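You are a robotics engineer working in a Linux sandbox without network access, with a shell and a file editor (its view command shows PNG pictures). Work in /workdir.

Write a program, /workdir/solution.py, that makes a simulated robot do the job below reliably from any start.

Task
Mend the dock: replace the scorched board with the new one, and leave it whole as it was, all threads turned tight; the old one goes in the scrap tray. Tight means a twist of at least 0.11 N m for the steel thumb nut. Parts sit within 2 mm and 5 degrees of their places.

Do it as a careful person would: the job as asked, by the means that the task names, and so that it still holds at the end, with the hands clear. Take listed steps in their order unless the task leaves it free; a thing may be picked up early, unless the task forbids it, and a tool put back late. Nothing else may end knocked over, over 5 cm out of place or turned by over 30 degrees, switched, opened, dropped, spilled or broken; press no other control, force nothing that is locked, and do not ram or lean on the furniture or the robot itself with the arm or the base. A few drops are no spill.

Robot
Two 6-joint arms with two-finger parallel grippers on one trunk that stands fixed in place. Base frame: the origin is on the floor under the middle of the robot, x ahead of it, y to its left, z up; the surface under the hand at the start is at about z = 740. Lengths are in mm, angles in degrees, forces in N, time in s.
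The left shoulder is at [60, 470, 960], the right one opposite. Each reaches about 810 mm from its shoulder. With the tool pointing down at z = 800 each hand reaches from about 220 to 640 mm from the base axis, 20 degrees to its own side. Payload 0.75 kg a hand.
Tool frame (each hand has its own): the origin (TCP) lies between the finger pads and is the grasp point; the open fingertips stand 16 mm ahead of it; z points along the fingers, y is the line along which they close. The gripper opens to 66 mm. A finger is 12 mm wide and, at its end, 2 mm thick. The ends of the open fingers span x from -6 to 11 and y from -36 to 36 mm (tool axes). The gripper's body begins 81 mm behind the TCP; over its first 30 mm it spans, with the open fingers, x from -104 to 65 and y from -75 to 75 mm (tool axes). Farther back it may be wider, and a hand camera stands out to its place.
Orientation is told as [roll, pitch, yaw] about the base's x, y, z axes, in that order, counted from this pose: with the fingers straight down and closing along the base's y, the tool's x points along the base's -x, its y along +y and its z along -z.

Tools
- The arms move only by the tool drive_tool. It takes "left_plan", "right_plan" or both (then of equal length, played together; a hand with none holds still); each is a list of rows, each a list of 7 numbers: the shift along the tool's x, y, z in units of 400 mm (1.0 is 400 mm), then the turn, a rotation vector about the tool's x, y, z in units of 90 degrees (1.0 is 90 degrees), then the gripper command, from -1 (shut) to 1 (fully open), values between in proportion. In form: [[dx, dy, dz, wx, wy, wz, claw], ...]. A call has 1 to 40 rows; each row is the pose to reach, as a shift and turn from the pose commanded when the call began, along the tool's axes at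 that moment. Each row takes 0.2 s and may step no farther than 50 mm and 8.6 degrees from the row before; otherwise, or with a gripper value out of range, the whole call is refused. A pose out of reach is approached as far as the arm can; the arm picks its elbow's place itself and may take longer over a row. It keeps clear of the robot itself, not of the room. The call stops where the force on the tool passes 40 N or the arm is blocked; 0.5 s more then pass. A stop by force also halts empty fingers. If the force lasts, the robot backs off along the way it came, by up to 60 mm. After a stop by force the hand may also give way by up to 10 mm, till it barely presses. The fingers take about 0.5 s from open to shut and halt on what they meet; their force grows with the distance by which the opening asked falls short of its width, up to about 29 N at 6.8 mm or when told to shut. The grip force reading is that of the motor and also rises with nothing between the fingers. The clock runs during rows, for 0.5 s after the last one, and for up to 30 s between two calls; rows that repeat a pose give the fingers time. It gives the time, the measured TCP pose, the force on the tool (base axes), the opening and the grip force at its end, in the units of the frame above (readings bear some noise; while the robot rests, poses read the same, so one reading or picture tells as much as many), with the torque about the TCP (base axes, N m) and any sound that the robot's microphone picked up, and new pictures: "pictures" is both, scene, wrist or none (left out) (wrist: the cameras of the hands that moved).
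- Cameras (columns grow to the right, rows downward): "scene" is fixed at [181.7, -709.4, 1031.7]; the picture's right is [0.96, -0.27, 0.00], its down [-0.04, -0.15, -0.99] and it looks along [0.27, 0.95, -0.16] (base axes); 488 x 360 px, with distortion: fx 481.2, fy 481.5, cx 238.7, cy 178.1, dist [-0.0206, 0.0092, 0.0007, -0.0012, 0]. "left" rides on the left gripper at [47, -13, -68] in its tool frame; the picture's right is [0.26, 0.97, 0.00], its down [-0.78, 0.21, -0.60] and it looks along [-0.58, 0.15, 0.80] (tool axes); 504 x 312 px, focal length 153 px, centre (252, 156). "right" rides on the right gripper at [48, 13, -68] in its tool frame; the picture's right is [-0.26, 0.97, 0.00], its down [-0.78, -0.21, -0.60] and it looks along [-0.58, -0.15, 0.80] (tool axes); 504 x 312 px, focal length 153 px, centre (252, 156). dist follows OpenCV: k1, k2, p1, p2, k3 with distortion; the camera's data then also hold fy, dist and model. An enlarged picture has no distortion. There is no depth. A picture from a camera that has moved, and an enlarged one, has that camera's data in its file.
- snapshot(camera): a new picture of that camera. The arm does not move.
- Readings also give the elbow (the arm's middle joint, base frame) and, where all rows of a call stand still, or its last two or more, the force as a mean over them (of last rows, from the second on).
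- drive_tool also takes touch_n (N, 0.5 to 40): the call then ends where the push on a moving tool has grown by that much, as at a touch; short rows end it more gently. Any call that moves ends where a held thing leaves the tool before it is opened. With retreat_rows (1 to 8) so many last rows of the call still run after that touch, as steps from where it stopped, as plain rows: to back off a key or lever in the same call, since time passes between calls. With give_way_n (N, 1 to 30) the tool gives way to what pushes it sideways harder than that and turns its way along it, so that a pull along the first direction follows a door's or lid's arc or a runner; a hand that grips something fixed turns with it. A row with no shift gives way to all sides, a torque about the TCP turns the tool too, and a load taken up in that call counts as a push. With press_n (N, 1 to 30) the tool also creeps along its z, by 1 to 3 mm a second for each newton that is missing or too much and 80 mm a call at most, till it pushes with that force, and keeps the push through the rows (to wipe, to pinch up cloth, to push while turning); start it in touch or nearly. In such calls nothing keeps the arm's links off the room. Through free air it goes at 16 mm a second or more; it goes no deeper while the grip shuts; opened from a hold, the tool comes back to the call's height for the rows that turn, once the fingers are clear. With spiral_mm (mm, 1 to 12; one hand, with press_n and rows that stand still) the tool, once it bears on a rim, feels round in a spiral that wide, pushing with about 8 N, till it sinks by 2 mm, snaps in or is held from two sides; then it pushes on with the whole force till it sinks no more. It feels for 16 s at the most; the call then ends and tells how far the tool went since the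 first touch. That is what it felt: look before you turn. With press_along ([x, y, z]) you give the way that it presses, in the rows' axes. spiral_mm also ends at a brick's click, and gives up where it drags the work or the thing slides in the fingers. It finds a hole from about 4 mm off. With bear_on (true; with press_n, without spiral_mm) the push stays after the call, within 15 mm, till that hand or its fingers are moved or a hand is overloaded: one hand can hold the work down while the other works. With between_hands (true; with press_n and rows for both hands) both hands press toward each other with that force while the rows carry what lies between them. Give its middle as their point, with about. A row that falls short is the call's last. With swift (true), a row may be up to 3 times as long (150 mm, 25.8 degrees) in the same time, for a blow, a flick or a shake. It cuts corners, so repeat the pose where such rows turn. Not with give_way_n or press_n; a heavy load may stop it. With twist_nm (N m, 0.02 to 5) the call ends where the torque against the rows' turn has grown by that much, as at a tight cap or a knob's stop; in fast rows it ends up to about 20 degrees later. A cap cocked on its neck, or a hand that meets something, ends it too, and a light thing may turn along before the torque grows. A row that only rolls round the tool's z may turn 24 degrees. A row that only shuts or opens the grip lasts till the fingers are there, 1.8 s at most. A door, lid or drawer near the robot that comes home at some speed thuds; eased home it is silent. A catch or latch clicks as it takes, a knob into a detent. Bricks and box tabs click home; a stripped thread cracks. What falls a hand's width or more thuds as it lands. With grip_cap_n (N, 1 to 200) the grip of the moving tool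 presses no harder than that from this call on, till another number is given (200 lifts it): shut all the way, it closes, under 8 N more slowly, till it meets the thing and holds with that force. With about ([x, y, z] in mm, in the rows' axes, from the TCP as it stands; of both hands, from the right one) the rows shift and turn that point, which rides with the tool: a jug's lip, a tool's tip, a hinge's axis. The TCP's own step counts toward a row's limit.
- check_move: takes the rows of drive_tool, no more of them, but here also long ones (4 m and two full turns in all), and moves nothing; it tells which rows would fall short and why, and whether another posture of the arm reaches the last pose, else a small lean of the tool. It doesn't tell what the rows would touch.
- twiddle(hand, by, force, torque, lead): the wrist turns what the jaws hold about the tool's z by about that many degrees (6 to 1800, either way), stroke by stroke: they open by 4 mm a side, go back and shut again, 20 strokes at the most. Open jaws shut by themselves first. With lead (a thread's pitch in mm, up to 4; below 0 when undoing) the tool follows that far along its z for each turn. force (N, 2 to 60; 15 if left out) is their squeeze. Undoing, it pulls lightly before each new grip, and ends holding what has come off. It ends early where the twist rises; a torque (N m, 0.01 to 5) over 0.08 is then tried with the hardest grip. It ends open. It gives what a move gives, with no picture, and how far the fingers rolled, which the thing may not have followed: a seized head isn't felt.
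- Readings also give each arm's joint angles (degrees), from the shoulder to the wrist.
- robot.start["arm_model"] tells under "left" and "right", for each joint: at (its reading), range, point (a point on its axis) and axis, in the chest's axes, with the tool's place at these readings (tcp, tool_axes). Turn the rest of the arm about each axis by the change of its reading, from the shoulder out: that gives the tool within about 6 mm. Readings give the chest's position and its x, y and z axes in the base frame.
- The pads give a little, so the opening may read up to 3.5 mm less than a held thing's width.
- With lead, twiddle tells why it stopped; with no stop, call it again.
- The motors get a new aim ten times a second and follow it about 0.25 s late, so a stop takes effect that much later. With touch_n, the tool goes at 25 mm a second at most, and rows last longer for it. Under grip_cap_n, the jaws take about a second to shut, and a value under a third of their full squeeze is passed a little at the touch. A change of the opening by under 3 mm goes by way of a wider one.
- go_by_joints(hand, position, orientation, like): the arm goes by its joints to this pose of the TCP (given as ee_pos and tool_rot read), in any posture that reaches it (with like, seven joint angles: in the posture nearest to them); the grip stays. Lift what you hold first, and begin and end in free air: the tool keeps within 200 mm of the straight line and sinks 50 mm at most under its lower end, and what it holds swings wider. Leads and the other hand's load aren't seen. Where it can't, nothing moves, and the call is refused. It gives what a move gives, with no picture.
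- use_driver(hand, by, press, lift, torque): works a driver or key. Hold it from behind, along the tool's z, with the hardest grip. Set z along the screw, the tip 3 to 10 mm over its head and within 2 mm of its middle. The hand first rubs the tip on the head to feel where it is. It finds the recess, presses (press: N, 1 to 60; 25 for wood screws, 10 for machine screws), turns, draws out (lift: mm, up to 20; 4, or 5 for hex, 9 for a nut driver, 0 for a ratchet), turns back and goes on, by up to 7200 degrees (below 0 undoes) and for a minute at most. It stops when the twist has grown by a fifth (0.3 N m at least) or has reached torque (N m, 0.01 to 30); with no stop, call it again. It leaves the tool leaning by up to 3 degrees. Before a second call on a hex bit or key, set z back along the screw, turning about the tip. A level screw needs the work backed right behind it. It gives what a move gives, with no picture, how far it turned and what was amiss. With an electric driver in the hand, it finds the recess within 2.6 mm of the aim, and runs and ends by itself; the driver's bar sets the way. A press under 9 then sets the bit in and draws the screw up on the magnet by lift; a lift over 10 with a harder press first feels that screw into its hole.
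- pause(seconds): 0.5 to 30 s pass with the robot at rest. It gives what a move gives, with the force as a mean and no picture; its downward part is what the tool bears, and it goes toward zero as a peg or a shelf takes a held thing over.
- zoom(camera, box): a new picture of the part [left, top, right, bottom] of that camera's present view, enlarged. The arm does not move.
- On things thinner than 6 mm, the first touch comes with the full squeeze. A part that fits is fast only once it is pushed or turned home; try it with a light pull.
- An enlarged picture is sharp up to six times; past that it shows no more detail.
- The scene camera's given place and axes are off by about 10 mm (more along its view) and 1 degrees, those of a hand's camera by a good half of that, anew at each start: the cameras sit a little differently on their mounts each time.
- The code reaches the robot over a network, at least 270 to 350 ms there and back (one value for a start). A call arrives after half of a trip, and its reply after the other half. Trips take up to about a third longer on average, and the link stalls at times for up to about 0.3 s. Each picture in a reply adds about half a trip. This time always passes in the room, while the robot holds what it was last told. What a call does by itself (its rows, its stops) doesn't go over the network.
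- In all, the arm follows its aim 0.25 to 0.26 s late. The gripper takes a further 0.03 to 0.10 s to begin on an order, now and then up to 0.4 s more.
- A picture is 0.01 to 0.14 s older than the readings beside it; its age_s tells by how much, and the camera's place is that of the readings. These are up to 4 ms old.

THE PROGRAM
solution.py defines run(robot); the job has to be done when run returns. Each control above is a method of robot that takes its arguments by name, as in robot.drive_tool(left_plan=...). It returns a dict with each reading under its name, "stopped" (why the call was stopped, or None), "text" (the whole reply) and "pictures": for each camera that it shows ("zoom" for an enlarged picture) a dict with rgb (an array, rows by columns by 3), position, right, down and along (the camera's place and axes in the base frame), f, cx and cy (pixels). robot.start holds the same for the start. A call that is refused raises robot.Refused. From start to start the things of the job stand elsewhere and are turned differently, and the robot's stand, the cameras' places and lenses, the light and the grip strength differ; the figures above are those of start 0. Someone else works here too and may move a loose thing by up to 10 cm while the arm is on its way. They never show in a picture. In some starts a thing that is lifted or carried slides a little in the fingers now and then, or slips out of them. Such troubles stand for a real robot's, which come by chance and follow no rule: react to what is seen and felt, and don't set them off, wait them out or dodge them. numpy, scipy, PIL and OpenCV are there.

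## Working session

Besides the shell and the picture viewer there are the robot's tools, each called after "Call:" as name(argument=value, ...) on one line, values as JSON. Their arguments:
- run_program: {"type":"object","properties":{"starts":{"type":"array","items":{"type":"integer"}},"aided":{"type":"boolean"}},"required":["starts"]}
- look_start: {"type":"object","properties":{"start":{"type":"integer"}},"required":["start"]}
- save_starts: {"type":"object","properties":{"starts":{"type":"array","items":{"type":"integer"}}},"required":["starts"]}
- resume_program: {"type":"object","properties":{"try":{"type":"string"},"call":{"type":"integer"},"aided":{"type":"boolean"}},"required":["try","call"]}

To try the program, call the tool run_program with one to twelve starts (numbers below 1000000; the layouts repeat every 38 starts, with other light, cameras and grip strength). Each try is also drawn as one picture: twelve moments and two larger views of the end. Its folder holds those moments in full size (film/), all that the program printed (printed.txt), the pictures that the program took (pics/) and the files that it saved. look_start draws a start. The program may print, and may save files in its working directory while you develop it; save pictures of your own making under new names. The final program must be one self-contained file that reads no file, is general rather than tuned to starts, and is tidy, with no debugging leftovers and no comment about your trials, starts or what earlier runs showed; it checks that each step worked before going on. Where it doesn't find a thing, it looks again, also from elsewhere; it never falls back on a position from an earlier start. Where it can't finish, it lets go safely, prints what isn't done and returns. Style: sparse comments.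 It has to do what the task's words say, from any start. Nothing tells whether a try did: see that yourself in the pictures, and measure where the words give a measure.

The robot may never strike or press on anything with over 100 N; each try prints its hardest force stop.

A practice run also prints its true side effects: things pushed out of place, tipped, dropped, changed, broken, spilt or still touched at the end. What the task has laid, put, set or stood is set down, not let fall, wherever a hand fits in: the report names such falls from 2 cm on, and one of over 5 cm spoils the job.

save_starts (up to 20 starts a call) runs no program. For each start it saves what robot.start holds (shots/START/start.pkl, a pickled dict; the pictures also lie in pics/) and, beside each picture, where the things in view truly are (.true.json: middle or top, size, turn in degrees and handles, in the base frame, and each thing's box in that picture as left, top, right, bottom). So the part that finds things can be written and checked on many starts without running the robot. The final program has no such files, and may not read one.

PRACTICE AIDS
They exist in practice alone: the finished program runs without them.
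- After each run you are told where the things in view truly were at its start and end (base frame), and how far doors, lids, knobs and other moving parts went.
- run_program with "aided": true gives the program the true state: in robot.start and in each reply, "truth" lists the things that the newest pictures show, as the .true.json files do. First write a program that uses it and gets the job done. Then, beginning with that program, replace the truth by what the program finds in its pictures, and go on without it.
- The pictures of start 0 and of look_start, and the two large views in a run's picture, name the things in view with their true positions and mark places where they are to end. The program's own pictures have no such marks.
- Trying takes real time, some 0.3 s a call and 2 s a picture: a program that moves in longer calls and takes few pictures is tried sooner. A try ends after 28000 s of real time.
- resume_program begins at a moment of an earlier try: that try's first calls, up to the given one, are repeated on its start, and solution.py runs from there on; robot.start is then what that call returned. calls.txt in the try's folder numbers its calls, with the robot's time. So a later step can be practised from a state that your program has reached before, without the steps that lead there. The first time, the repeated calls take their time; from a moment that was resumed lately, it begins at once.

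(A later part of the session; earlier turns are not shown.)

```bash
cd /workdir/dev; wc -l *.py | tail -40; cat geo.py shape.py models.py
```

```text
    80 dbg.py
    51 devlib.py
    15 devrun.py
    41 e1.py
    41 e10.py
    58 e11.py
    56 e12.py
    20 e13.py
    25 e14.py
    22 e15.py
     6 e16.py
    48 e17.py
    16 e18.py
    21 e19.py
    60 e2.py
    22 e20.py
    12 e21.py
    17 e22.py
    24 e3.py
    22 e4.py
    81 e5.py
    83 e6.py
    24 e7.py
    31 e8.py
    21 e9.py
    78 geo.py
   511 job.py
    24 kin0.py
    53 lib0.py
    72 models.py
    34 models0.py
   299 scene.py
    81 shape.py
    18 t1.py
     8 t2.py
    12 t3.py
    21 t4.py
     7 t5.py
   260 vis.py
  2843 total
from collections import namedtuple
from contextlib import suppress

import cv2
import numpy as np
from scipy.ndimage import gaussian_filter1d
from scipy.signal import fftconvolve
from scipy.spatial.transform import Rotation

# ---------------------------------------------------------------- poses (4 x 4, mm and degrees)

X, Y, Z = np.eye(3)
DOWN = np.diag([-1.0, 1.0, -1.0])


def rot(vector):
    return Rotation.from_rotvec(np.asarray(vector, float), degrees=True).as_matrix()


def rotvec(R):
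    return Rotation.from_matrix(R[:3, :3]).as_rotvec(degrees=True)


def pose(p=(0, 0, 0), R=None):
    T = np.eye(4)
    T[:3, 3] = p
    if R is not None:
        T[:3, :3] = R[:3, :3]
    return T


def inv(T):
    return pose(-T[:3, :3].T @ T[:3, 3], T[:3, :3].T)


def apply(T, points):
    return np.asarray(points, float) @ T[:3, :3].T + T[:3, 3]


def shifted(T, d):
    return pose(T[:3, 3] + d, T)


def turned(T, vector, about):
    R = rot(vector)
    return pose(about - R @ about, R) @ T


def yaw_of(T):
    return np.degrees(np.arctan2(T[..., 1, 0] - T[..., 0, 1], T[..., 0, 0] + T[..., 1, 1]))


def tilt_of(T):
    return np.degrees(np.arccos(np.clip(T[2, 2], -1, 1)))


def flat(x, y, z, yaw=0.0):
    x, y, z, yaw = np.broadcast_arrays(x, y, z, np.radians(yaw))
    c, s, nil = np.cos(yaw), np.sin(yaw), 0 * yaw
    rows = [c, -s, nil, x, s, c, nil, y, nil, nil, nil + 1, z, nil, nil, nil, nil + 1]
    return np.stack(rows, axis=-1).reshape(*yaw.shape, 4, 4)


def norm(v):
    return np.linalg.norm(v, axis=-1)


def unit(v):
    return v / np.maximum(norm(v), 1e-9)[..., None]


def wrap(angle, period=360.0):
    return (angle + period / 2) % period - period / 2


def ramp(v, low, high):
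    return np.clip((v - low) / (high - low), 0, 1)

from geo import *  #DEV
# ---------------------------------------------------------------- shapes made of convex solids

TEAL, GREEN, YELLOW, RED, BLUE, BLACK, STEEL, GREY, TABLE, HIDDEN = range(10)
HUES = {TEAL: (184, 22), GREEN: (135, 26), YELLOW: (45, 18), RED: (0, 16), BLUE: (225, 24)}


def ring(x0, x1, y0, y1, z, cut=0.0):
    if not cut:
        return np.array([(x0, y0, z), (x1, y0, z), (x1, y1, z), (x0, y1, z)], float)
    return np.array([(x0 + cut, y0, z), (x1 - cut, y0, z), (x1, y0 + cut, z), (x1, y1 - cut, z),
                     (x1 - cut, y1, z), (x0 + cut, y1, z), (x0, y1 - cut, z), (x0, y0 + cut, z)], float)


def circle(x, y, r, z, n=20):
    a = np.arange(n) * 2 * np.pi / n
    r = r * (1 + (np.pi / n) ** 2 / 3)
    return np.c_[x + r * np.cos(a), y + r * np.sin(a), np.full(n, float(z))]


def box(colour, x, y, length, width, z0, z1, cut=0.0, edges="outline"):
    span = (x - length / 2, x + length / 2, y - width / 2, y + width / 2)
    return colour, ring(*span, z0, cut), ring(*span, z1, cut), edges


def cylinder(colour, x, y, r, z0, z1, r_top=None, edges="outline", n=20):
    return colour, circle(x, y, r, z0, n), circle(x, y, r_top or r, z1, n), edges


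class Shape:
    """Solids (colour, lower ring, upper ring, edges); edges is outline, rim, both, all or none."""

    def __init__(self, solids):
        planes, self.first, ends, faces, owner, kind = [], [], [], [], [], []
        for k, (_, low, high, edges) in enumerate(solids):
            n, f = len(low), len(planes)
            middle = (low.mean(0) + high.mean(0)) / 2
            after = np.roll(np.arange(n), -1)
            normals = np.vstack([np.cross(low, low[after]).sum(0), np.cross(high, high[after]).sum(0),
                                 np.cross(high[after] - low, high - low[after])])
            points = np.vstack([low.mean(0), high.mean(0), (low + high + low[after] + high[after]) / 4])
            normals = unit(normals) * np.sign(((points - middle) * normals).sum(1))[:, None]
            planes += list(np.c_[normals, (normals * points).sum(1)])
            self.first.append(f)
            outline = edges in ("outline", "both", "all")
            for i, j in enumerate(after):
                ends += [(low[i], low[j]), (high[i], high[j]), (low[j], high[j])]
                faces += [(f, f + 2 + i), (f + 1, f + 2 + i), (f + 2 + i, f + 2 + j)]
                kind += [(outline, edges == "all"), (outline, edges in ("rim", "both", "all")), (outline, edges == "all")]
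                owner += [k] * 3
        self.planes, self.ends, self.faces = np.array(planes), np.array(ends), np.array(faces)
        self.owner, self.kind = np.array(owner), np.array(kind)
        self.colours = np.array([s[0] for s in solids])
        self.tops = np.array([s[2].mean(0) for s in solids])
        self.hulls = [np.vstack(s[1:3]) for s in solids]
        self.points = self.ends[self.kind.any(1)].reshape(-1, 3) if self.kind.any() else self.hulls[0]
        self.middle = (self.points.min(0) + self.points.max(0)) / 2

    def cast(self, eye, rays):
        """Distance and number of the first solid that each ray meets."""
        slope = (rays @ self.planes[:, :3].T).astype(np.float32)
        slope[slope == 0] = 1e-9
        t = (self.planes[:, 3] - self.planes[:, :3] @ eye).astype(np.float32) / slope
        enter = np.maximum.reduceat(np.where(slope < 0, t, 0), self.first, axis=1)
        leave = np.minimum.reduceat(np.where(slope > 0, t, np.inf), self.first, axis=1)
        enter[enter >= leave] = np.inf
        return enter.min(1), enter.argmin(1)

    def contour(self, eye, spacing):
        """Edge number and place along it for points on the edges that show from eye."""
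        front = (self.planes[:, :3] @ eye > self.planes[:, 3])[self.faces]
        shown = np.flatnonzero(self.kind[:, 0] & (front[:, 0] != front[:, 1]) | self.kind[:, 1] & front[:, 0])
        size = norm(unit(self.ends[shown, 0] - eye) - unit(self.ends[shown, 1] - eye)) + 1e-9
        total = np.cumsum(size)
        at = np.arange(spacing / 2, total[-1] if len(total) else 0, spacing)
        k = np.searchsorted(total, at)
        return shown[k], 1 - (total[k] - at) / size[k]

    def at(self, edge, t):
        return self.ends[edge, 0] + (self.ends[edge, 1] - self.ends[edge, 0]) * t[:, None]

from vis import *  #DEV
# ---------------------------------------------------------------- the parts, measured in their own frames

TIP, PAD_X = 16.0, 3.8
STUDS, STUD_TOP, PIN_TOP = (50.0, -55.0), 36.3, 12.7
DOCK_HEIGHT, COVER_TOP, BOARD_SEAT, TRAY_FLOOR = 12.0, 27.0, 5.0, 4.0
NUT_HEIGHT, NUT_RADII, THREAD, PITCH = 10.5, (7.5, 2.7), 4.8, 0.8


def fingers(gap):
    def section(z, side, extra=0.0):
        h = TIP - z
        r = ring(PAD_X - 4.97 - 0.3606 * h, PAD_X + 4.97 + 0.1185 * h,
                 gap / 2 - 0.1 + 0.1 * h, gap / 2 + 1.61 + 0.4503 * h + extra, z)
        r[2:, 0] += (0.074 * h, -0.074 * h)
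        return r * (1, side, 1)

    solids = []
    for side in (-1, 1):
        knuckle = ring(-26, 27, gap / 2 + 4, gap / 2 + 42, -40) * (1, side, 1)
        solids += [(BLACK, section(-22, side), section(TIP, side), "outline"),
                   (HIDDEN, section(-40, side, 2), section(-22, side), "none"),
                   (HIDDEN, knuckle - 18 * Z, knuckle, "none")]
    return Shape(solids)


def cover_solids():
    solids = [(TEAL, ring(-64.9, 64.9, -27.95, 27.95, 0.8), ring(-64.9, 64.9, -27.8, 27.8, COVER_TOP), "rim")]
    for k in (-1, 1):
        solids += [box(BLACK, -2.5, 4.05 + k * 10.5, 70, 3, 27, 32.9), box(BLACK, -2.5 + k * 33.5, 4.05, 3, 24, 27, 32.9)]
    return solids + [box(YELLOW, 6 * k - 11.5, 4.05, 2.6, 7.5, 27, 28.3) for k in range(4)]


def stud_solids(x):
    return [cylinder(STEEL, x, 0, 2.5, 24, STUD_TOP - 1), cylinder(STEEL, x, 0, 2.5, STUD_TOP - 1, STUD_TOP, 1.52, "both")]


def base_solids():
    solids = [box(TABLE, 0, 0, 129.8, 55.8, -7, 0, 1.2, "rim"), box(GREY, 0, 0, 154, 82, -12, -7, 2.5, "none")]
    for x in STUDS:
        solids += [cylinder(STEEL, x, 0, 2.95, 0, 24)] + stud_solids(x)
    for x in (-35, 35):
        solids += [cylinder(STEEL, x, 15, 1.9, 5, 10), cylinder(STEEL, x, 15, 1.9, 10, PIN_TOP, 0.8)]
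    return solids


def board_solids(scorched):
    solids = [box(GREEN, 0, 0, 82, 42, 0, 1.6, 0.8), box(BLACK, 0, 0, 21.9, 13.8, 1.6, 14.8)]
    for x in (-35, 35):
        solids += [cylinder(YELLOW, x, 15, 3.67, 1.6, 1.62, edges="rim"), cylinder(STEEL, x, 15, 2.35, 1.6, 1.64, edges="rim")]
    for y in (0, -12):
        solids += [cylinder(BLUE, -24, y, 4.5, 1.6, 12.3, edges="none"), cylinder(STEEL, -24, y, 3.85, 12.3, 12.4, edges="rim")]
    if scorched:
        return solids + [box(BLACK, 0, 0, 12.6, 19.7, 1.6, 15.2), box(BLACK, 24, -1, 34, 26, 1.6, 1.61, 4, "none")]
    return solids + [box(YELLOW, 0, 0, 12.6, 19.7, 1.6, 15.2), box(BLACK, 25, -3, 9.9, 9.9, 1.6, 3.9)]


NUT = Shape([cylinder(STEEL, 0, 0, NUT_RADII[0], 0, NUT_HEIGHT, edges="rim"),
             cylinder(STEEL, 0, 0, NUT_RADII[1], NUT_HEIGHT, NUT_HEIGHT + 0.02, edges="rim")])
STUD = Shape(stud_solids(0))
COVER = Shape(cover_solids() + [cylinder(BLACK, x, 0, 3.16, 27, 27.02, edges="rim") for x in STUDS])
FITTED_COVER = Shape(cover_solids() + [cylinder(HIDDEN, x, 0, 9, 27, 44, edges="none") for x in STUDS])
BASE = Shape(base_solids())
NEW_BOARD, OLD_BOARD = Shape(board_solids(False)), Shape(board_solids(True))
TRAY = Shape([(RED, ring(-59.5, 59.5, -39.5, 39.5, 1, 4), ring(-62.5, 62.5, -42.6, 42.6, 18, 4), "outline")])

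# The fingertips' height on a part, the pads' offset, the opening round it and on it, the height over
# its seat at which it meets its pins or studs, and its holes for them.
Hold = namedtuple("Hold", "height offset opening gap entry holes")
BOARD_HOLD = Hold(4.5, PAD_X, 32, 18.9, PIN_TOP - BOARD_SEAT, [(-35, 15, 0), (35, 15, 0)])
COVER_HOLD = Hold(14.0, PAD_X, 66, 54.9, STUD_TOP - 24, [(x, 0, 24) for x in STUDS])
NUT_HOLD = Hold(3.5, 2.0, 26, 13.5, STUD_TOP - COVER_TOP - THREAD, [(0, 0, 0)])
```

```bash
cd /workdir/dev; cat vis.py arm.py
```

```text
from shape import *  #DEV
# ---------------------------------------------------------------- pictures and fitting shapes to them


def camera_pose(picture):
    axes = np.c_[picture["right"], picture["down"], picture["along"]]
    return pose(picture["position"], Rotation.from_matrix(axes).as_matrix())


def white_of(rgb):
    pixels = cv2.blur(rgb, (5, 5))[::4, ::4].reshape(-1, 3).astype(float)
    top, low = pixels.max(1), pixels.min(1)
    plain = (top - low < 0.3 * top) & (top < 250)
    if plain.sum() < 50:
        return np.full(3, 170.0)
    return np.median(pixels[plain & (top >= np.percentile(top[plain], 75))], axis=0)


class View:
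    """A picture; cam is the camera's pose in the frame that the bodies are given in."""

    def __init__(self, picture, cam, tint=None, shrink=1):
        self.cam, self.f, self.gain = cam, picture["f"] / shrink, shrink
        self.centre = np.array([picture["cx"], picture["cy"]]) / shrink - 0.5
        self.size = np.array(picture["rgb"].shape[1::-1]) // shrink
        white = white_of(picture["rgb"])
        self.tint = white / white.mean() if tint is None else tint
        self.rgb = cv2.resize((picture["rgb"] / self.tint).astype(np.float32), None, fx=1 / shrink, fy=1 / shrink,
                              interpolation=cv2.INTER_AREA)
        self.level = max(white.mean(), 60.0)
        smooth = cv2.GaussianBlur(self.rgb, (0, 0), 0.7)
        hue, saturation, value = cv2.split(cv2.cvtColor(smooth, cv2.COLOR_RGB2HSV))
        vivid = ramp(saturation * value / (value + 12), 0.09, 0.3)
        self.colour = [(vivid * ramp(np.abs(wrap(hue - h)), 1.4 * w, 0.7 * w)).astype(np.float32)
                       for h, w in HUES.values()]
        self.light = np.log(smooth.mean(2) + 8)
        self.warmth = np.log((smooth[..., 0] + 25) / (smooth[..., 2] + 25))

    def project(self, points):
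        c = (np.asarray(points, float) - self.cam[:3, 3]) @ self.cam[:3, :3]
        return self.centre + self.f * c[..., :2] / np.maximum(c[..., 2:], 1.0)

    def rays(self, pixels):
        d = (np.asarray(pixels, float) - self.centre) / self.f
        return unit(np.concatenate([d, np.ones_like(d[..., :1])], axis=-1)) @ self.cam[:3, :3].T

    def on_plane(self, pixels, z):
        rays = self.rays(pixels)
        return self.cam[:3, 3] + rays * (z - self.cam[2, 3]) / np.minimum(rays[..., 2:], -0.05)

    def inside(self, pixels, margin=0):
        return ((pixels >= margin) & (pixels <= self.size - 1 - margin)).all(-1)

    def cast(self, bodies, pixels):
        """Distance, colour, body and solid that the models show at these pixels."""
        rays = self.rays(pixels)
        depth, colour = np.full(len(rays), np.inf), np.full(len(rays), TABLE)
        body, solid = np.full(len(rays), -1), np.full(len(rays), -1)
        for b, (shape, T) in enumerate(bodies):
            d, k = shape.cast(apply(inv(T), self.cam[:3, 3]), rays @ T[:3, :3])
            near = d < depth
            depth[near], colour[near], body[near], solid[near] = d[near], shape.colours[k[near]], b, k[near]
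        return depth, colour, body, solid

    def patches(self, colour, z):
        """Middle, length, width and direction of each patch of a colour, taken to lie at this height."""
        mask = cv2.morphologyEx((self.colour[colour] > 0.4).astype(np.uint8), cv2.MORPH_CLOSE, np.ones((5, 5)))
        for outline in cv2.findContours(mask, cv2.RETR_EXTERNAL, cv2.CHAIN_APPROX_NONE)[0]:
            if cv2.contourArea(outline) > 40:
                middle, size, yaw = cv2.minAreaRect(self.on_plane(outline[:, 0], z)[:, :2].astype(np.float32))
                yield np.array(middle), max(size), min(size), yaw + 90 * (size[1] > size[0])

    def rings(self, middle, z, radii):
        """Strength and place of the clearest few sets of circles with these radii, near middle and at this height."""
        steps = 0.7 * np.arange(-190, 191)
        grid = np.stack(np.meshgrid(middle[0] + steps, middle[1] + steps, z), axis=-1)[:, :, 0]
        down, across = np.gradient(cv2.GaussianBlur(sample(self.light, self.project(grid)), (0, 0), 0.8))
        slope, spoke = (across + 1j * down) ** 2, steps[176:-176] + 1j * steps[176:-176, None]
        slope /= np.abs(slope) + 1e-4
        weight = sum(np.exp(-(np.abs(spoke) - r) ** 2 / 0.5) / np.sqrt(r) for r in radii)
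        score = fftconvolve(slope, weight / weight.sum() * np.exp(-2j * np.angle(spoke)), "same").real
        peaks = (score == cv2.dilate(score, np.ones((21, 21)))) & (score > 0.25)
        return sorted(zip(score[peaks], grid[peaks]), key=lambda peak: -peak[0])[:4]

    def plain_areas(self):
        """A number for each connected area that is light and has neither colour nor edges; 0 elsewhere."""
        light = cv2.GaussianBlur(self.light, (0, 0), 1.0)
        plain = (np.hypot(*np.gradient(light)) < 0.025) & (np.max(self.colour, axis=0) < 0.4)
        plain &= light > np.log(0.3 * self.level + 8)
        return cv2.connectedComponents(cv2.erode(plain.astype(np.uint8), np.ones((3, 3))), connectivity=4)[1]


def sample(image, pixels):
    pixels = pixels.astype(np.float32)
    return cv2.remap(image, pixels[..., 0], pixels[..., 1], cv2.INTER_LINEAR, borderMode=cv2.BORDER_REPLICATE)


class Edges:
    """The visible edge points of a body in a view, with the colours to expect on their two sides."""

    def __init__(self, view, shape, T, others, spacing=4.0):
        self.view = view
        eye = apply(inv(T), view.cam[:3, 3])
        edge, t = shape.contour(eye, spacing / view.f)
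        pixel = view.project(apply(T, shape.at(edge, t)))
        keep = view.inside(pixel, 4)
        edge, t, pixel = edge[keep], t[keep], pixel[keep]
        points = shape.at(edge, t)
        along = unit(view.project(apply(T, shape.at(edge, t + 0.01))) - pixel)
        normal = np.c_[-along[:, 1], along[:, 0]]
        n = len(edge)
        offsets = np.array([-2.5, -0.7, 0.7, 2.5])[:, None, None] * normal
        found = view.cast([(shape, T)] + others, (pixel + offsets).reshape(-1, 2))
        depth, colour, body, solid = (a.reshape(4, n) for a in found)
        own = (body == 0) & (solid == shape.owner[edge])
        covered = ~own & (depth < norm(points - eye) - 1.5 - 3 * norm(points - eye) / view.f)
        same = (colour[1] == colour[2]) & ~(own[1] & own[2]) & (colour[1] != STEEL)
        keep = (own[1] | own[2]) & ~covered[1:3].any(0) & ~(covered & (body > 0)).any(0)
        keep &= ~same & (colour != HIDDEN).all(0)
        self.edge, self.t, self.points = edge[keep], t[keep], points[keep]
        self.pixel, self.normal = pixel[keep], normal[keep]
        self.sides = np.where(colour[1] == colour[2], colour[::3], colour[1:3])[:, keep]
        top = view.project(apply(T, shape.tops[shape.owner[self.edge]]))
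        self.inward = np.sign(((top - self.pixel) * self.normal).sum(1))
        self.weight = np.where((self.sides == TEAL).all(0), 0.25, 1.0)

    def strength(self, reach):
        """How well each place across each edge point suits it, and the picture's gradient there."""
        view = self.view
        steps = np.arange(-reach - 2, reach + 3)
        line = self.pixel[:, None] + self.normal[:, None] * steps[None, :, None]
        along = (self.normal[:, ::-1] * (1.3, -1.3))[:, None]

        def read(image, rows=slice(None)):
            return sum(sample(image, line[rows] + k * along[rows]) for k in (-1, 0, 1)) / 3

        rgb = read(view.rgb)
        gradient = norm(gaussian_filter1d(rgb, 0.8, axis=1, order=1))[:, 2:-2]
        contrast = view.gain * gradient / (rgb.mean(2)[:, 2:-2] + 30)
        a, b = self.sides
        match = np.zeros_like(gradient)
        for c, image in enumerate(view.colour):
            rows = np.flatnonzero((a == c) != (b == c))
            if len(rows):
                m = read(image, rows)
                step = (m[:, :-4] - m[:, 4:]) * np.where(a[rows] == c, 1, -1)[:, None]
                match[rows] = np.maximum(match[rows], ramp(step, 0.05, 0.6))
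        light, warmth = read(view.light), read(view.warmth)
        step, hue_step = (view.gain * (v[:, 4:] - v[:, :-4]) for v in (light, warmth))
        plain = (a >= BLACK) & (b >= BLACK)
        either = plain & ((a == STEEL) | (b == STEEL))
        match[plain] = ramp(step * np.sign(b - a)[:, None], 0.03, 0.35)[plain]
        match[a == b] = ramp(step * self.inward[:, None] + 0.7 * np.abs(hue_step), 0.03, 0.25)[a == b]
        match = np.maximum(match, ramp(np.hypot(step, 0.7 * hue_step), 0.03, 0.25) * np.where(either, 1.0, 0.3)[:, None])
        return (match * contrast / (contrast + 0.04)).astype(np.float32), gradient

    def search(self, reach):
        """The offset of the best place across each edge point, and its quality."""
        score, g = self.strength(reach + 1)
        left, mid, right = g[:, :-2], g[:, 1:-1], g[:, 2:]
        steps = np.arange(-reach, reach + 1)
        score = score[:, 1:-1] * (mid >= left) * (mid > right)
        k = (score * (1 - 0.4 * (steps / reach) ** 2)).argmax(1)
        rows = np.arange(len(k))
        left, mid, right = left[rows, k], mid[rows, k], right[rows, k]
        fine = np.clip(0.5 * (right - left) / np.maximum(2 * mid - left - right, 1e-6), -0.5, 0.5)
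        return steps[k] + fine, score[rows, k]

    def across(self, T, pixels):
        return ((self.view.project(apply(T, self.points)) - pixels) * self.normal).sum(1)


class Fit:
    """A pose; score is the share of edge points found, support that share in the worst held direction."""

    def __init__(self, T, score=0.0, support=0.0):
        self.T, self.score, self.support = T, score, support
        self.matches = ()  #DEV

    @property
    def merit(self):
        return (2 * self.score + self.support) / 3


class Fitter:
    """Lays the edges of a body on those of some views; doubt is in mm and degrees along the body's axes."""

    def __init__(self, views, shapes, T, others, doubt, pivot=None):
        self.views, self.shapes, self.prior, self.others = views, shapes, T, list(others)
        self.doubt = np.asarray(doubt, float)
        self.pivot = shapes[0].middle if pivot is None else np.asarray(pivot, float)

    def moved(self, T, d):
        return T @ pose(d[:3]) @ turned(np.eye(4), d[3:], self.pivot)

    def edges(self, T, spacing):
        found = [Edges(view, shape, T, self.others, spacing) for view, shape in zip(self.views, self.shapes)]
        return [e for e in found if len(e.pixel) >= 10]

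    def slopes(self, T, edges):
        return np.stack([np.concatenate([e.across(self.moved(T, d * 0.01), e.pixel) for e in edges]) / 0.01
                         for d in np.eye(6)], axis=1)

    def guesses(self, T, doubt):
        """Distinct poses within the doubt that suit the pictures, best first."""
        edges = self.edges(T, 5.0)
        if not edges:
            return []
        J = (self.slopes(T, edges) * doubt).astype(np.float32)
        reach = int(np.clip(1.3 * np.percentile(norm(J), 80), 5, 110))
        strength = np.vstack([e.strength(reach)[0] * e.weight[:, None] for e in edges], dtype=np.float32)
        rng = np.random.default_rng(0)
        swarm, step = rng.uniform(-1, 1, (30, 80, 6)), 0.3
        for width in np.geomspace(max(1.0, reach / 7), 1.0, 6):
            table = gaussian_filter1d(cv2.dilate(strength, np.ones((1, 2 * int(width) + 1))), width, axis=1)
            column = np.clip(np.rint(J @ swarm.reshape(-1, 6).T.astype(np.float32)).astype(int) + reach, 0, 2 * reach)
            total = np.take_along_axis(table, column, axis=1).mean(0).reshape(len(swarm), -1)
            total *= 1 - 0.02 * (swarm ** 2).sum(2)
            best = swarm[np.arange(len(swarm)), total.argmax(1)][np.argsort(-total.max(1))]
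            swarm = best[:, None] + step * rng.normal(size=(len(best), 40, 6)) * np.linspace(0, 1, 40)[:, None] ** 0.3
            step *= 0.65
        kept = []
        for d in best:
            if all(np.percentile(np.abs(J @ (d - other)), 85) > 4 for other in kept):
                kept.append(d)
        return [self.moved(T, d * doubt) for d in kept]

    def refine(self, T, reaches, spread):
        pull = 1.0 / np.asarray(spread, float) ** 2
        for reach in reaches:
            edges = self.edges(T, 5.0 if reach > 2 else 3.0)
            if not edges:
                return Fit(T)
            offsets, qualities = zip(*(e.search(reach) for e in edges))
            targets = [e.pixel + e.normal * offset[:, None] for e, offset in zip(edges, offsets)]
            quality, r, J = np.concatenate(qualities), -np.concatenate(offsets), self.slopes(T, edges)
            trust = np.concatenate([e.weight for e in edges])
            for width in (1.3, 0.9, 0.7, 0.6):
                weight = trust * quality * np.clip(1 - (r / (width * reach)) ** 2, 0, 1) ** 2 / reach ** 2
                away = inv(self.prior) @ T
                away = np.r_[apply(away, self.pivot) - self.pivot, rotvec(away)]
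                normal = J.T @ (J * weight[:, None]) + np.diag(pull)
                T = self.moved(T, -np.linalg.solve(normal, J.T @ (weight * r) + pull * away))
                r = np.concatenate([e.across(T, target) for e, target in zip(edges, targets)])
        good = (np.abs(r) < 1.3) & (quality > 0.15)
        J = J[:, :2] * np.sqrt(trust)[:, None]
        held, whole = J[good].T @ J[good], J.T @ J + 1e-3 * np.eye(2)
        found = Fit(T, np.average(good, weights=trust), np.linalg.eigvals(np.linalg.solve(whole, held)).real.min())
        found.matches = list(zip(edges, targets, qualities))  #DEV
        return found

    def best(self, spread=None):
        best = Fit(self.prior)
        for start in (*self.guesses(self.prior, self.doubt)[:4], self.prior, None):
            for T in self.guesses(best.T, self.doubt / 2)[:4] if start is None else self.guesses(start, self.doubt / 3)[:1]:
                found = self.refine(T, (6, 4, 3, 2), self.doubt if spread is None else spread)
                best = max(best, found, key=lambda f: f.merit)
                if best.merit > 0.95:
                    return best
        return best
from models import *  #DEV
# ---------------------------------------------------------------- one arm and its camera

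LOG = []  #DEV
LINK, WRIST, REACH, TRUNK_FRONT = 302.9, 200.0, 586.0, 182.0
BULK = np.array([(x, y, -90) for x in (-25, 25) for y in (-76, 76)] + [(60, 0, -100)], float)


class Failure(Exception):
    """A step did not work."""


class Chain:
    """The six joints of an arm, in the frame of its readings."""

    def __init__(self, start, name):
        model, used = start["arm_model"][name], [0, 1, 3, 4, 5, 6]
        self.home = np.array(model["at"])[used]
        self.points = np.array(model["point"])[used] + start["chest position"]
        self.axes = unit(np.array(model["axis"])[used])
        self.tool = pose(np.add(model["tcp"], start["chest position"]),
                         Rotation.from_matrix(np.transpose(model["tool_axes"])).as_matrix())

    def links(self, q):
        T = [np.eye(4)]
        for R, point in zip(rot(self.axes * (q - self.home)[:, None]), self.points):
            T.append(T[-1] @ pose(point - R @ point, R))
        return T

    def forward(self, q):
        return self.links(q)[-1] @ self.tool

    def jacobian(self, q, point):
        links = self.links(q)
        axes = np.array([L[:3, :3] @ a for L, a in zip(links, self.axes)])
        levers = point - np.array([apply(L, p) for L, p in zip(links, self.points)])
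        return np.vstack([np.radians(np.cross(axes, levers)).T, axes.T])

    def solve(self, T, q):
        for _ in range(60):
            here = self.forward(q)
            miss = np.r_[T[:3, 3] - here[:3, 3], rotvec(T @ inv(here))]
            if np.abs(miss).max() < 1e-3 and q[2] > 15 and q[4] > 5:
                return np.r_[q[:5], np.clip(wrap(q[5]), -173, 173)]
            step = np.linalg.lstsq(self.jacobian(q, here[:3, 3]), miss, rcond=None)[0]
            q = q + step / max(1.0, np.abs(step).max() / 20)
        raise Failure("a pose is out of reach")


class Arm:
    """Poses are the readings, corrected by what the hand's camera has seen of level things."""

    def __init__(self, robot, name):
        self.robot, self.name, self.reply = robot, name, robot.start
        self.side = 1 if name == "left" else -1
        self.chain = Chain(robot.start, name)
        self.shoulder = self.chain.points[1]
        self.reading, self.offset, self.skew, self.corrections = self.read(), np.zeros(3), np.eye(3), {}
        self.goal, self.opening = self.reading, 66.0
        self.command, self.wanted, self.way, self.lag = self.joints, self.joints, np.zeros(6), np.zeros(6)
        self.adrift = True
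        picture = robot.start["pictures"][name]
        self.mount = self.given_mount = inv(self.reading) @ camera_pose(picture)
        self.lens, self.tint = View(picture, self.mount), None
        self.load, self.held = None, None

    def get(self, key):
        return np.array(self.reply[f"{self.name}_{key}"], float)

    def read(self):
        R = Rotation.from_euler("xyz", self.get("tool_rot"), degrees=True).as_matrix()
        return pose(self.get("ee_pos"), R @ DOWN)

    @property
    def joints(self):
        return self.chain.solve(self.reading, np.delete(self.get("joint angles"), 2))

    @property
    def T(self):
        return self.as_true(self.reading)

    @property
    def gap(self):
        return float(self.get("finger_gap"))

    def as_true(self, T):
        return pose(T[:3, 3] + self.offset, self.skew @ T[:3, :3])

    def as_read(self, T):
        return pose(T[:3, 3] - self.offset, self.skew.T @ T[:3, :3])

    def adopt(self, offset, skew):
        goal = self.as_read(self.goal)
        self.offset, self.skew = offset, skew
        self.goal = self.as_true(goal)

    def correct(self, T):
        """Take T as the hand's true pose now."""
        self.adopt((T - self.reading)[:3, 3], T[:3, :3] @ self.reading[:3, :3].T)

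    def bearing(self, T):
        away = T[..., :3, 3] - self.offset - self.shoulder
        return np.degrees(np.arctan2(away[..., 1], away[..., 0]))

    def strain(self, T, slack=0.0):
        """How awkward these poses are for the arm; infinite where it cannot take them."""
        closing, along = T[..., :3, 1] @ self.skew, T[..., :3, 2] @ self.skew
        wrist = T[..., :3, 3] - self.offset - WRIST * along - self.shoulder
        reach, across = norm(wrist), unit(np.cross(Z, wrist))
        bend = np.sqrt(np.maximum(LINK ** 2 - reach ** 2 / 4, 0))[..., None]
        hinge = np.cross(unit(wrist / 2 + bend * np.cross(across, unit(wrist))), along)
        roll = np.degrees(np.arccos(np.clip((unit(hinge) * closing).sum(-1), -1, 1)))
        room = (self.skew[:, 0] @ T[..., :3, :3] @ BULK.T).min(-1) + T[..., 0, 3] - self.offset[0] - TRUNK_FRONT
        able = (reach < REACH + slack) & (reach > 200) & (room > -slack)
        able &= ((hinge * across).sum(-1) > 0.3) & (roll < 165 + slack)
        return np.where(able, ramp(reach, 520, REACH) ** 2 + ramp(room, 40, 0) / 2 + reach / 1000 + roll / 400, np.inf)

    def call(self, control, **arguments):
        try:
            self.reply = getattr(self.robot, control)(**arguments)
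        except self.robot.Refused as refusal:
            self.start_afresh()
            raise Failure(f"a move of the {self.name} arm was refused ({refusal})")
        self.reading = self.read()
        log_call(self, control, arguments)  #DEV

    def start_afresh(self):
        self.goal, self.wanted, self.way, self.lag = self.T, self.joints, np.zeros(6), np.zeros(6)
        self.command, self.adrift = self.wanted + self.lead(self.wanted), True

    def anchor(self):
        """Make the commanded pose known, by an absolute move to where the hand is."""
        self.start_afresh()
        T = self.chain.forward(self.command)
        angles = Rotation.from_matrix(T[:3, :3] @ DOWN).as_euler("xyz", degrees=True)
        self.call("go_by_joints", hand=self.name, position=T[:3, 3].tolist(), orientation=angles.tolist(),
                  like=np.insert(self.command, 2, 0).tolist())
        self.adrift = False

    def lead(self, q):
        """How far the joints' commands must run ahead to make up for weight and friction."""
        load = norm((apply(self.chain.forward(q), -WRIST * Z) - self.shoulder)[:2]) / 500
        return self.lag + (0, -1.09 * load, -0.5, 0, 0, 0) + self.way * (0.1, 0.84 * load, 0.28, 0.1, 0.12, 0.25)

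    def play(self, legs, **options):
        """Go through legs (joints, opening or None, rows at least); True if the twist asked for ended them."""
        path = []
        for end, opening, least in legs:
            self.opening = self.opening if opening is None else opening
            change = end - self.wanted
            n = int(np.ceil(max(least, np.abs(change[[0, 3, 4, 5]]).sum() / 23, np.abs(change[:5]).max() / 5)))
            for k in range(1, n + 1):
                self.way = np.clip(self.way + change / n / (0.4, 0.25, 0.6, 1, 1, 1), -1, 1)
                q = self.wanted + change * k / n
                path.append((q + self.lead(q), self.opening))
            self.wanted = end
        for k in range(0, len(path), 40):
            part, origin = path[k:k + 40], inv(self.chain.forward(self.command))
            steps = [(origin @ self.chain.forward(q), opening) for q, opening in part]
            rows = [[float(v) for v in (*d[:3, 3] / 400, *rotvec(d) / 90, np.clip(opening / 33 - 1, -1, 1))]
                    for d, opening in steps]
            self.command = part[-1][0]
            self.call("drive_tool", **{f"{self.name}_plan": rows}, swift=True, **options)
            if self.reply["stopped"] or "out of reach" in self.reply["text"]:
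                self.start_afresh()
                if "twist_nm" in options and "torque" in str(self.reply["stopped"]):
                    return True
                raise Failure(f"the {self.name} arm fell short ({self.reply['stopped']})")
        return False

    def follow(self, legs, opening=None, **options):
        """Go through legs (pose, mm a row)."""
        q, here, plan = self.wanted, self.goal, []
        for T, step in legs:
            q = self.chain.solve(self.as_read(T), q)
            plan.append((q, opening, max(1.0, norm(T[:3, 3] - here[:3, 3]) / step)))
            here = T
        self.goal = here
        return self.play(plan, **options)

    def move(self, T, step=30.0, opening=None):
        self.follow([(T, step)], opening)

    def grip(self, opening, **options):
        self.play([(self.wanted, opening, 2)], **options)

    def arc(self, T, point, angles, plumb):
        """Poses turned round a point of the hand by waist and wrist alone, about the plumb line or the hand's axis."""
        T, used = self.as_read(T), [0, 3, 5]
        middle, pivot = self.chain.solve(T, self.wanted), apply(T, point)
        J = self.chain.jacobian(middle, pivot)
        rates = np.linalg.lstsq(np.vstack([J[:3], self.skew @ J[3:]])[:, used], np.r_[0, 0, 0, Z], rcond=None)[0]
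        for angle in angles:
            q = middle.copy()
            q[used] += angle * (rates if plumb else self.side * Z)
            q[[0, 4]] += np.linalg.solve(J[:2, [0, 4]], (pivot - apply(self.chain.forward(q), point))[:2])
            yield self.as_true(self.chain.forward(q))

    def error(self, points=TIP * Z):
        return apply(self.goal, points) - apply(self.T, points)

    def trim(self, sideways=0.5, height=0.5):
        """Make up for part of the present error with the waist, the shoulder and the wrist."""
        used = [0, 1, 4, 5]
        J = self.chain.jacobian(self.wanted, apply(self.reading, TIP * Z))[np.ix_([0, 1, 2, 5], used)]
        miss = np.r_[self.error(), rotvec(self.goal @ inv(self.T))[2]] * (sideways, sideways, height, sideways)
        self.lag[used] = np.clip(self.lag[used] + np.linalg.solve(J, miss), -2.5, 2.5)

    def settle(self, within, points=TIP * Z, height=np.inf):
        """Nudge the hand till these points of it are that near to their goal, sideways and in height."""
        for _ in range(12):
            error = self.error()
            level = abs(error[2]) < height
            if level and norm(self.error(points)[..., :2]).max() < within:
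                return
            self.trim(min(0.5, 0.8 / norm(error[:2])), 0.0 if level else 0.35)
            self.way[1] = -0.1 if level else -0.7 * np.sign(error[2])
            self.play([(self.wanted, None, 1)])
        if norm(self.error(points)[..., :2]).max() > within + 2 or abs(self.error()[2]) > height + 2:
            raise Failure(f"something holds the {self.name} hand off its place")

    def descend(self, poses):
        """Go slowly through these poses, making up for part of the error before each."""
        for T in poses:
            self.trim(0.35, 0.5)
            self.move(T, 3.0)

    def lower(self, T, heights):
        """Go down through these heights over T till something bears the hand; True if it does."""
        free, force = -np.inf, np.inf
        for height in heights:
            free, force = max(free, min(self.error()[2], 1)), min(force, self.get("contact_force")[2])
            self.move(shifted(T, height * Z), 1.0)
            short = free - self.error()[2]
            if short > 3.5 or short > 1.2 and self.get("contact_force")[2] > max(5, force + 3):
                return True
        return False

    def lift(self, top, beyond=0.8):
        """Raise the hand till it truly is at this height."""
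        for _ in range(5):
            if self.T[2, 3] < top:
                self.move(shifted(self.goal, (top - self.T[2, 3] + beyond) * Z), 1.2 + beyond)

    def ease(self, by):
        """Stop pushing: take this much of the error off the goal."""
        self.goal = shifted(self.goal, -by)
        self.wanted, self.way[1] = self.chain.solve(self.as_read(self.goal), self.wanted), 0.0
        self.play([(self.wanted, None, 1)])

    def bodies(self, T, opening=None):
        hand = [(fingers(opening or self.gap), T)]
        return hand + [(self.load.shape, T @ self.held)] if self.load else hand

    def vantage(self, points, near, opening=None):
        """The pose, level with the one given, from which the camera best sees these points."""
        steps = np.arange(-200, 201, 20)
        shifts = np.array([(x, y, 0) for x in steps for y in steps], float)
        shifts = shifts[np.isfinite(self.strain(np.array([shifted(near, d) for d in shifts]), 8))]
        if not len(shifts):
            raise Failure(f"the {self.name} hand cannot get near enough to look")
        self.lens.cam = near @ self.mount
        pixels = self.lens.project(points - shifts[:, None]).reshape(-1, 2)
        shown = self.lens.inside(pixels, 4)
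        shown[shown] = np.isinf(self.lens.cast(self.bodies(near, opening), pixels[shown])[0])
        return shifted(near, shifts[np.argmax(shown.reshape(len(shifts), -1).mean(1) - norm(shifts) / 400)])

    def shoot(self, points=None, margin=8.0):
        """A picture of these points, enlarged as far as they allow."""
        self.lens.cam = self.T @ self.mount
        size = self.lens.size.astype(float)
        low, high = np.zeros(2), size
        if points is not None:
            pixels = self.lens.project(points)
            low, high = np.clip(pixels.min(0) - margin, 0, size), np.clip(pixels.max(0) + margin, 0, size)
        half = size / 2 * np.clip(((high - low) / size).max(), 1 / 6, 1)
        middle = np.clip((low + high) / 2, half, size - half)
        reply = self.robot.zoom(camera=self.name, box=[float(v) for v in (*(middle - half), *(middle + half))])
        picture = reply["pictures"]["zoom"]
        self.reading = camera_pose(picture) @ inv(self.given_mount)
        log_zoom(self, reply)  #DEV
        detail = 0 if points is None else picture["f"] / norm(np.mean(points, axis=0) - self.lens.cam[:3, 3])
        return View(picture, self.T @ self.mount, self.tint, 2 if detail > 4.5 and np.ptp(points, axis=0).max() < 30 else 1)

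    def see(self, shape, T, doubt, others=(), view=None, spread=None, in_hand=False):
        """Fit a body that should lie near T."""
        if view is None:
            scale = self.lens.f / norm(apply(T, shape.middle) - (self.T @ self.mount)[:3, 3])
            view = self.shoot(apply(T, shape.points), 3 + 1.3 * scale * doubt[0])
        hand = self.bodies(self.T)
        if in_hand:
            T = hand.pop()[1]
        found = Fitter([view], [shape], T, [*hand, *others], doubt).best(spread)
        note(self, shape, T, doubt, [*hand[1:], *others], spread, found)  #DEV
        return found

    def calibrate(self):
        """Find how the camera sits on the hand, from the outline of the fingers at two openings."""
        views, shapes = [], []
        for opening in (34, 62):
            self.grip(opening)
            views.append(self.shoot(apply(self.T, [(4, -38, 30), (4, 38, 30), (-5, 0, -15)]), 14))
            views[-1].cam = self.mount
            shapes.append(fingers(self.gap))
        best = Fit(np.eye(4))
        for start in np.vstack([np.zeros(3), 6 * np.eye(3), -6 * np.eye(3)]):
            found = Fitter(views, shapes, pose(start), (), (7, 7, 7, 0.5, 0.5, 0.5), self.mount[:3, 3]).best()
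            best = max(best, found, key=lambda f: f.merit)
            if best.merit > 0.85:
                break
        print("    mount", best.score, best.support, best.T[:3, 3], rotvec(best.T))  #DEV
        if best.merit > 0.6:
            self.mount, self.tint = inv(best.T) @ self.mount, views[-1].tint
        return best.merit > 0.85
```

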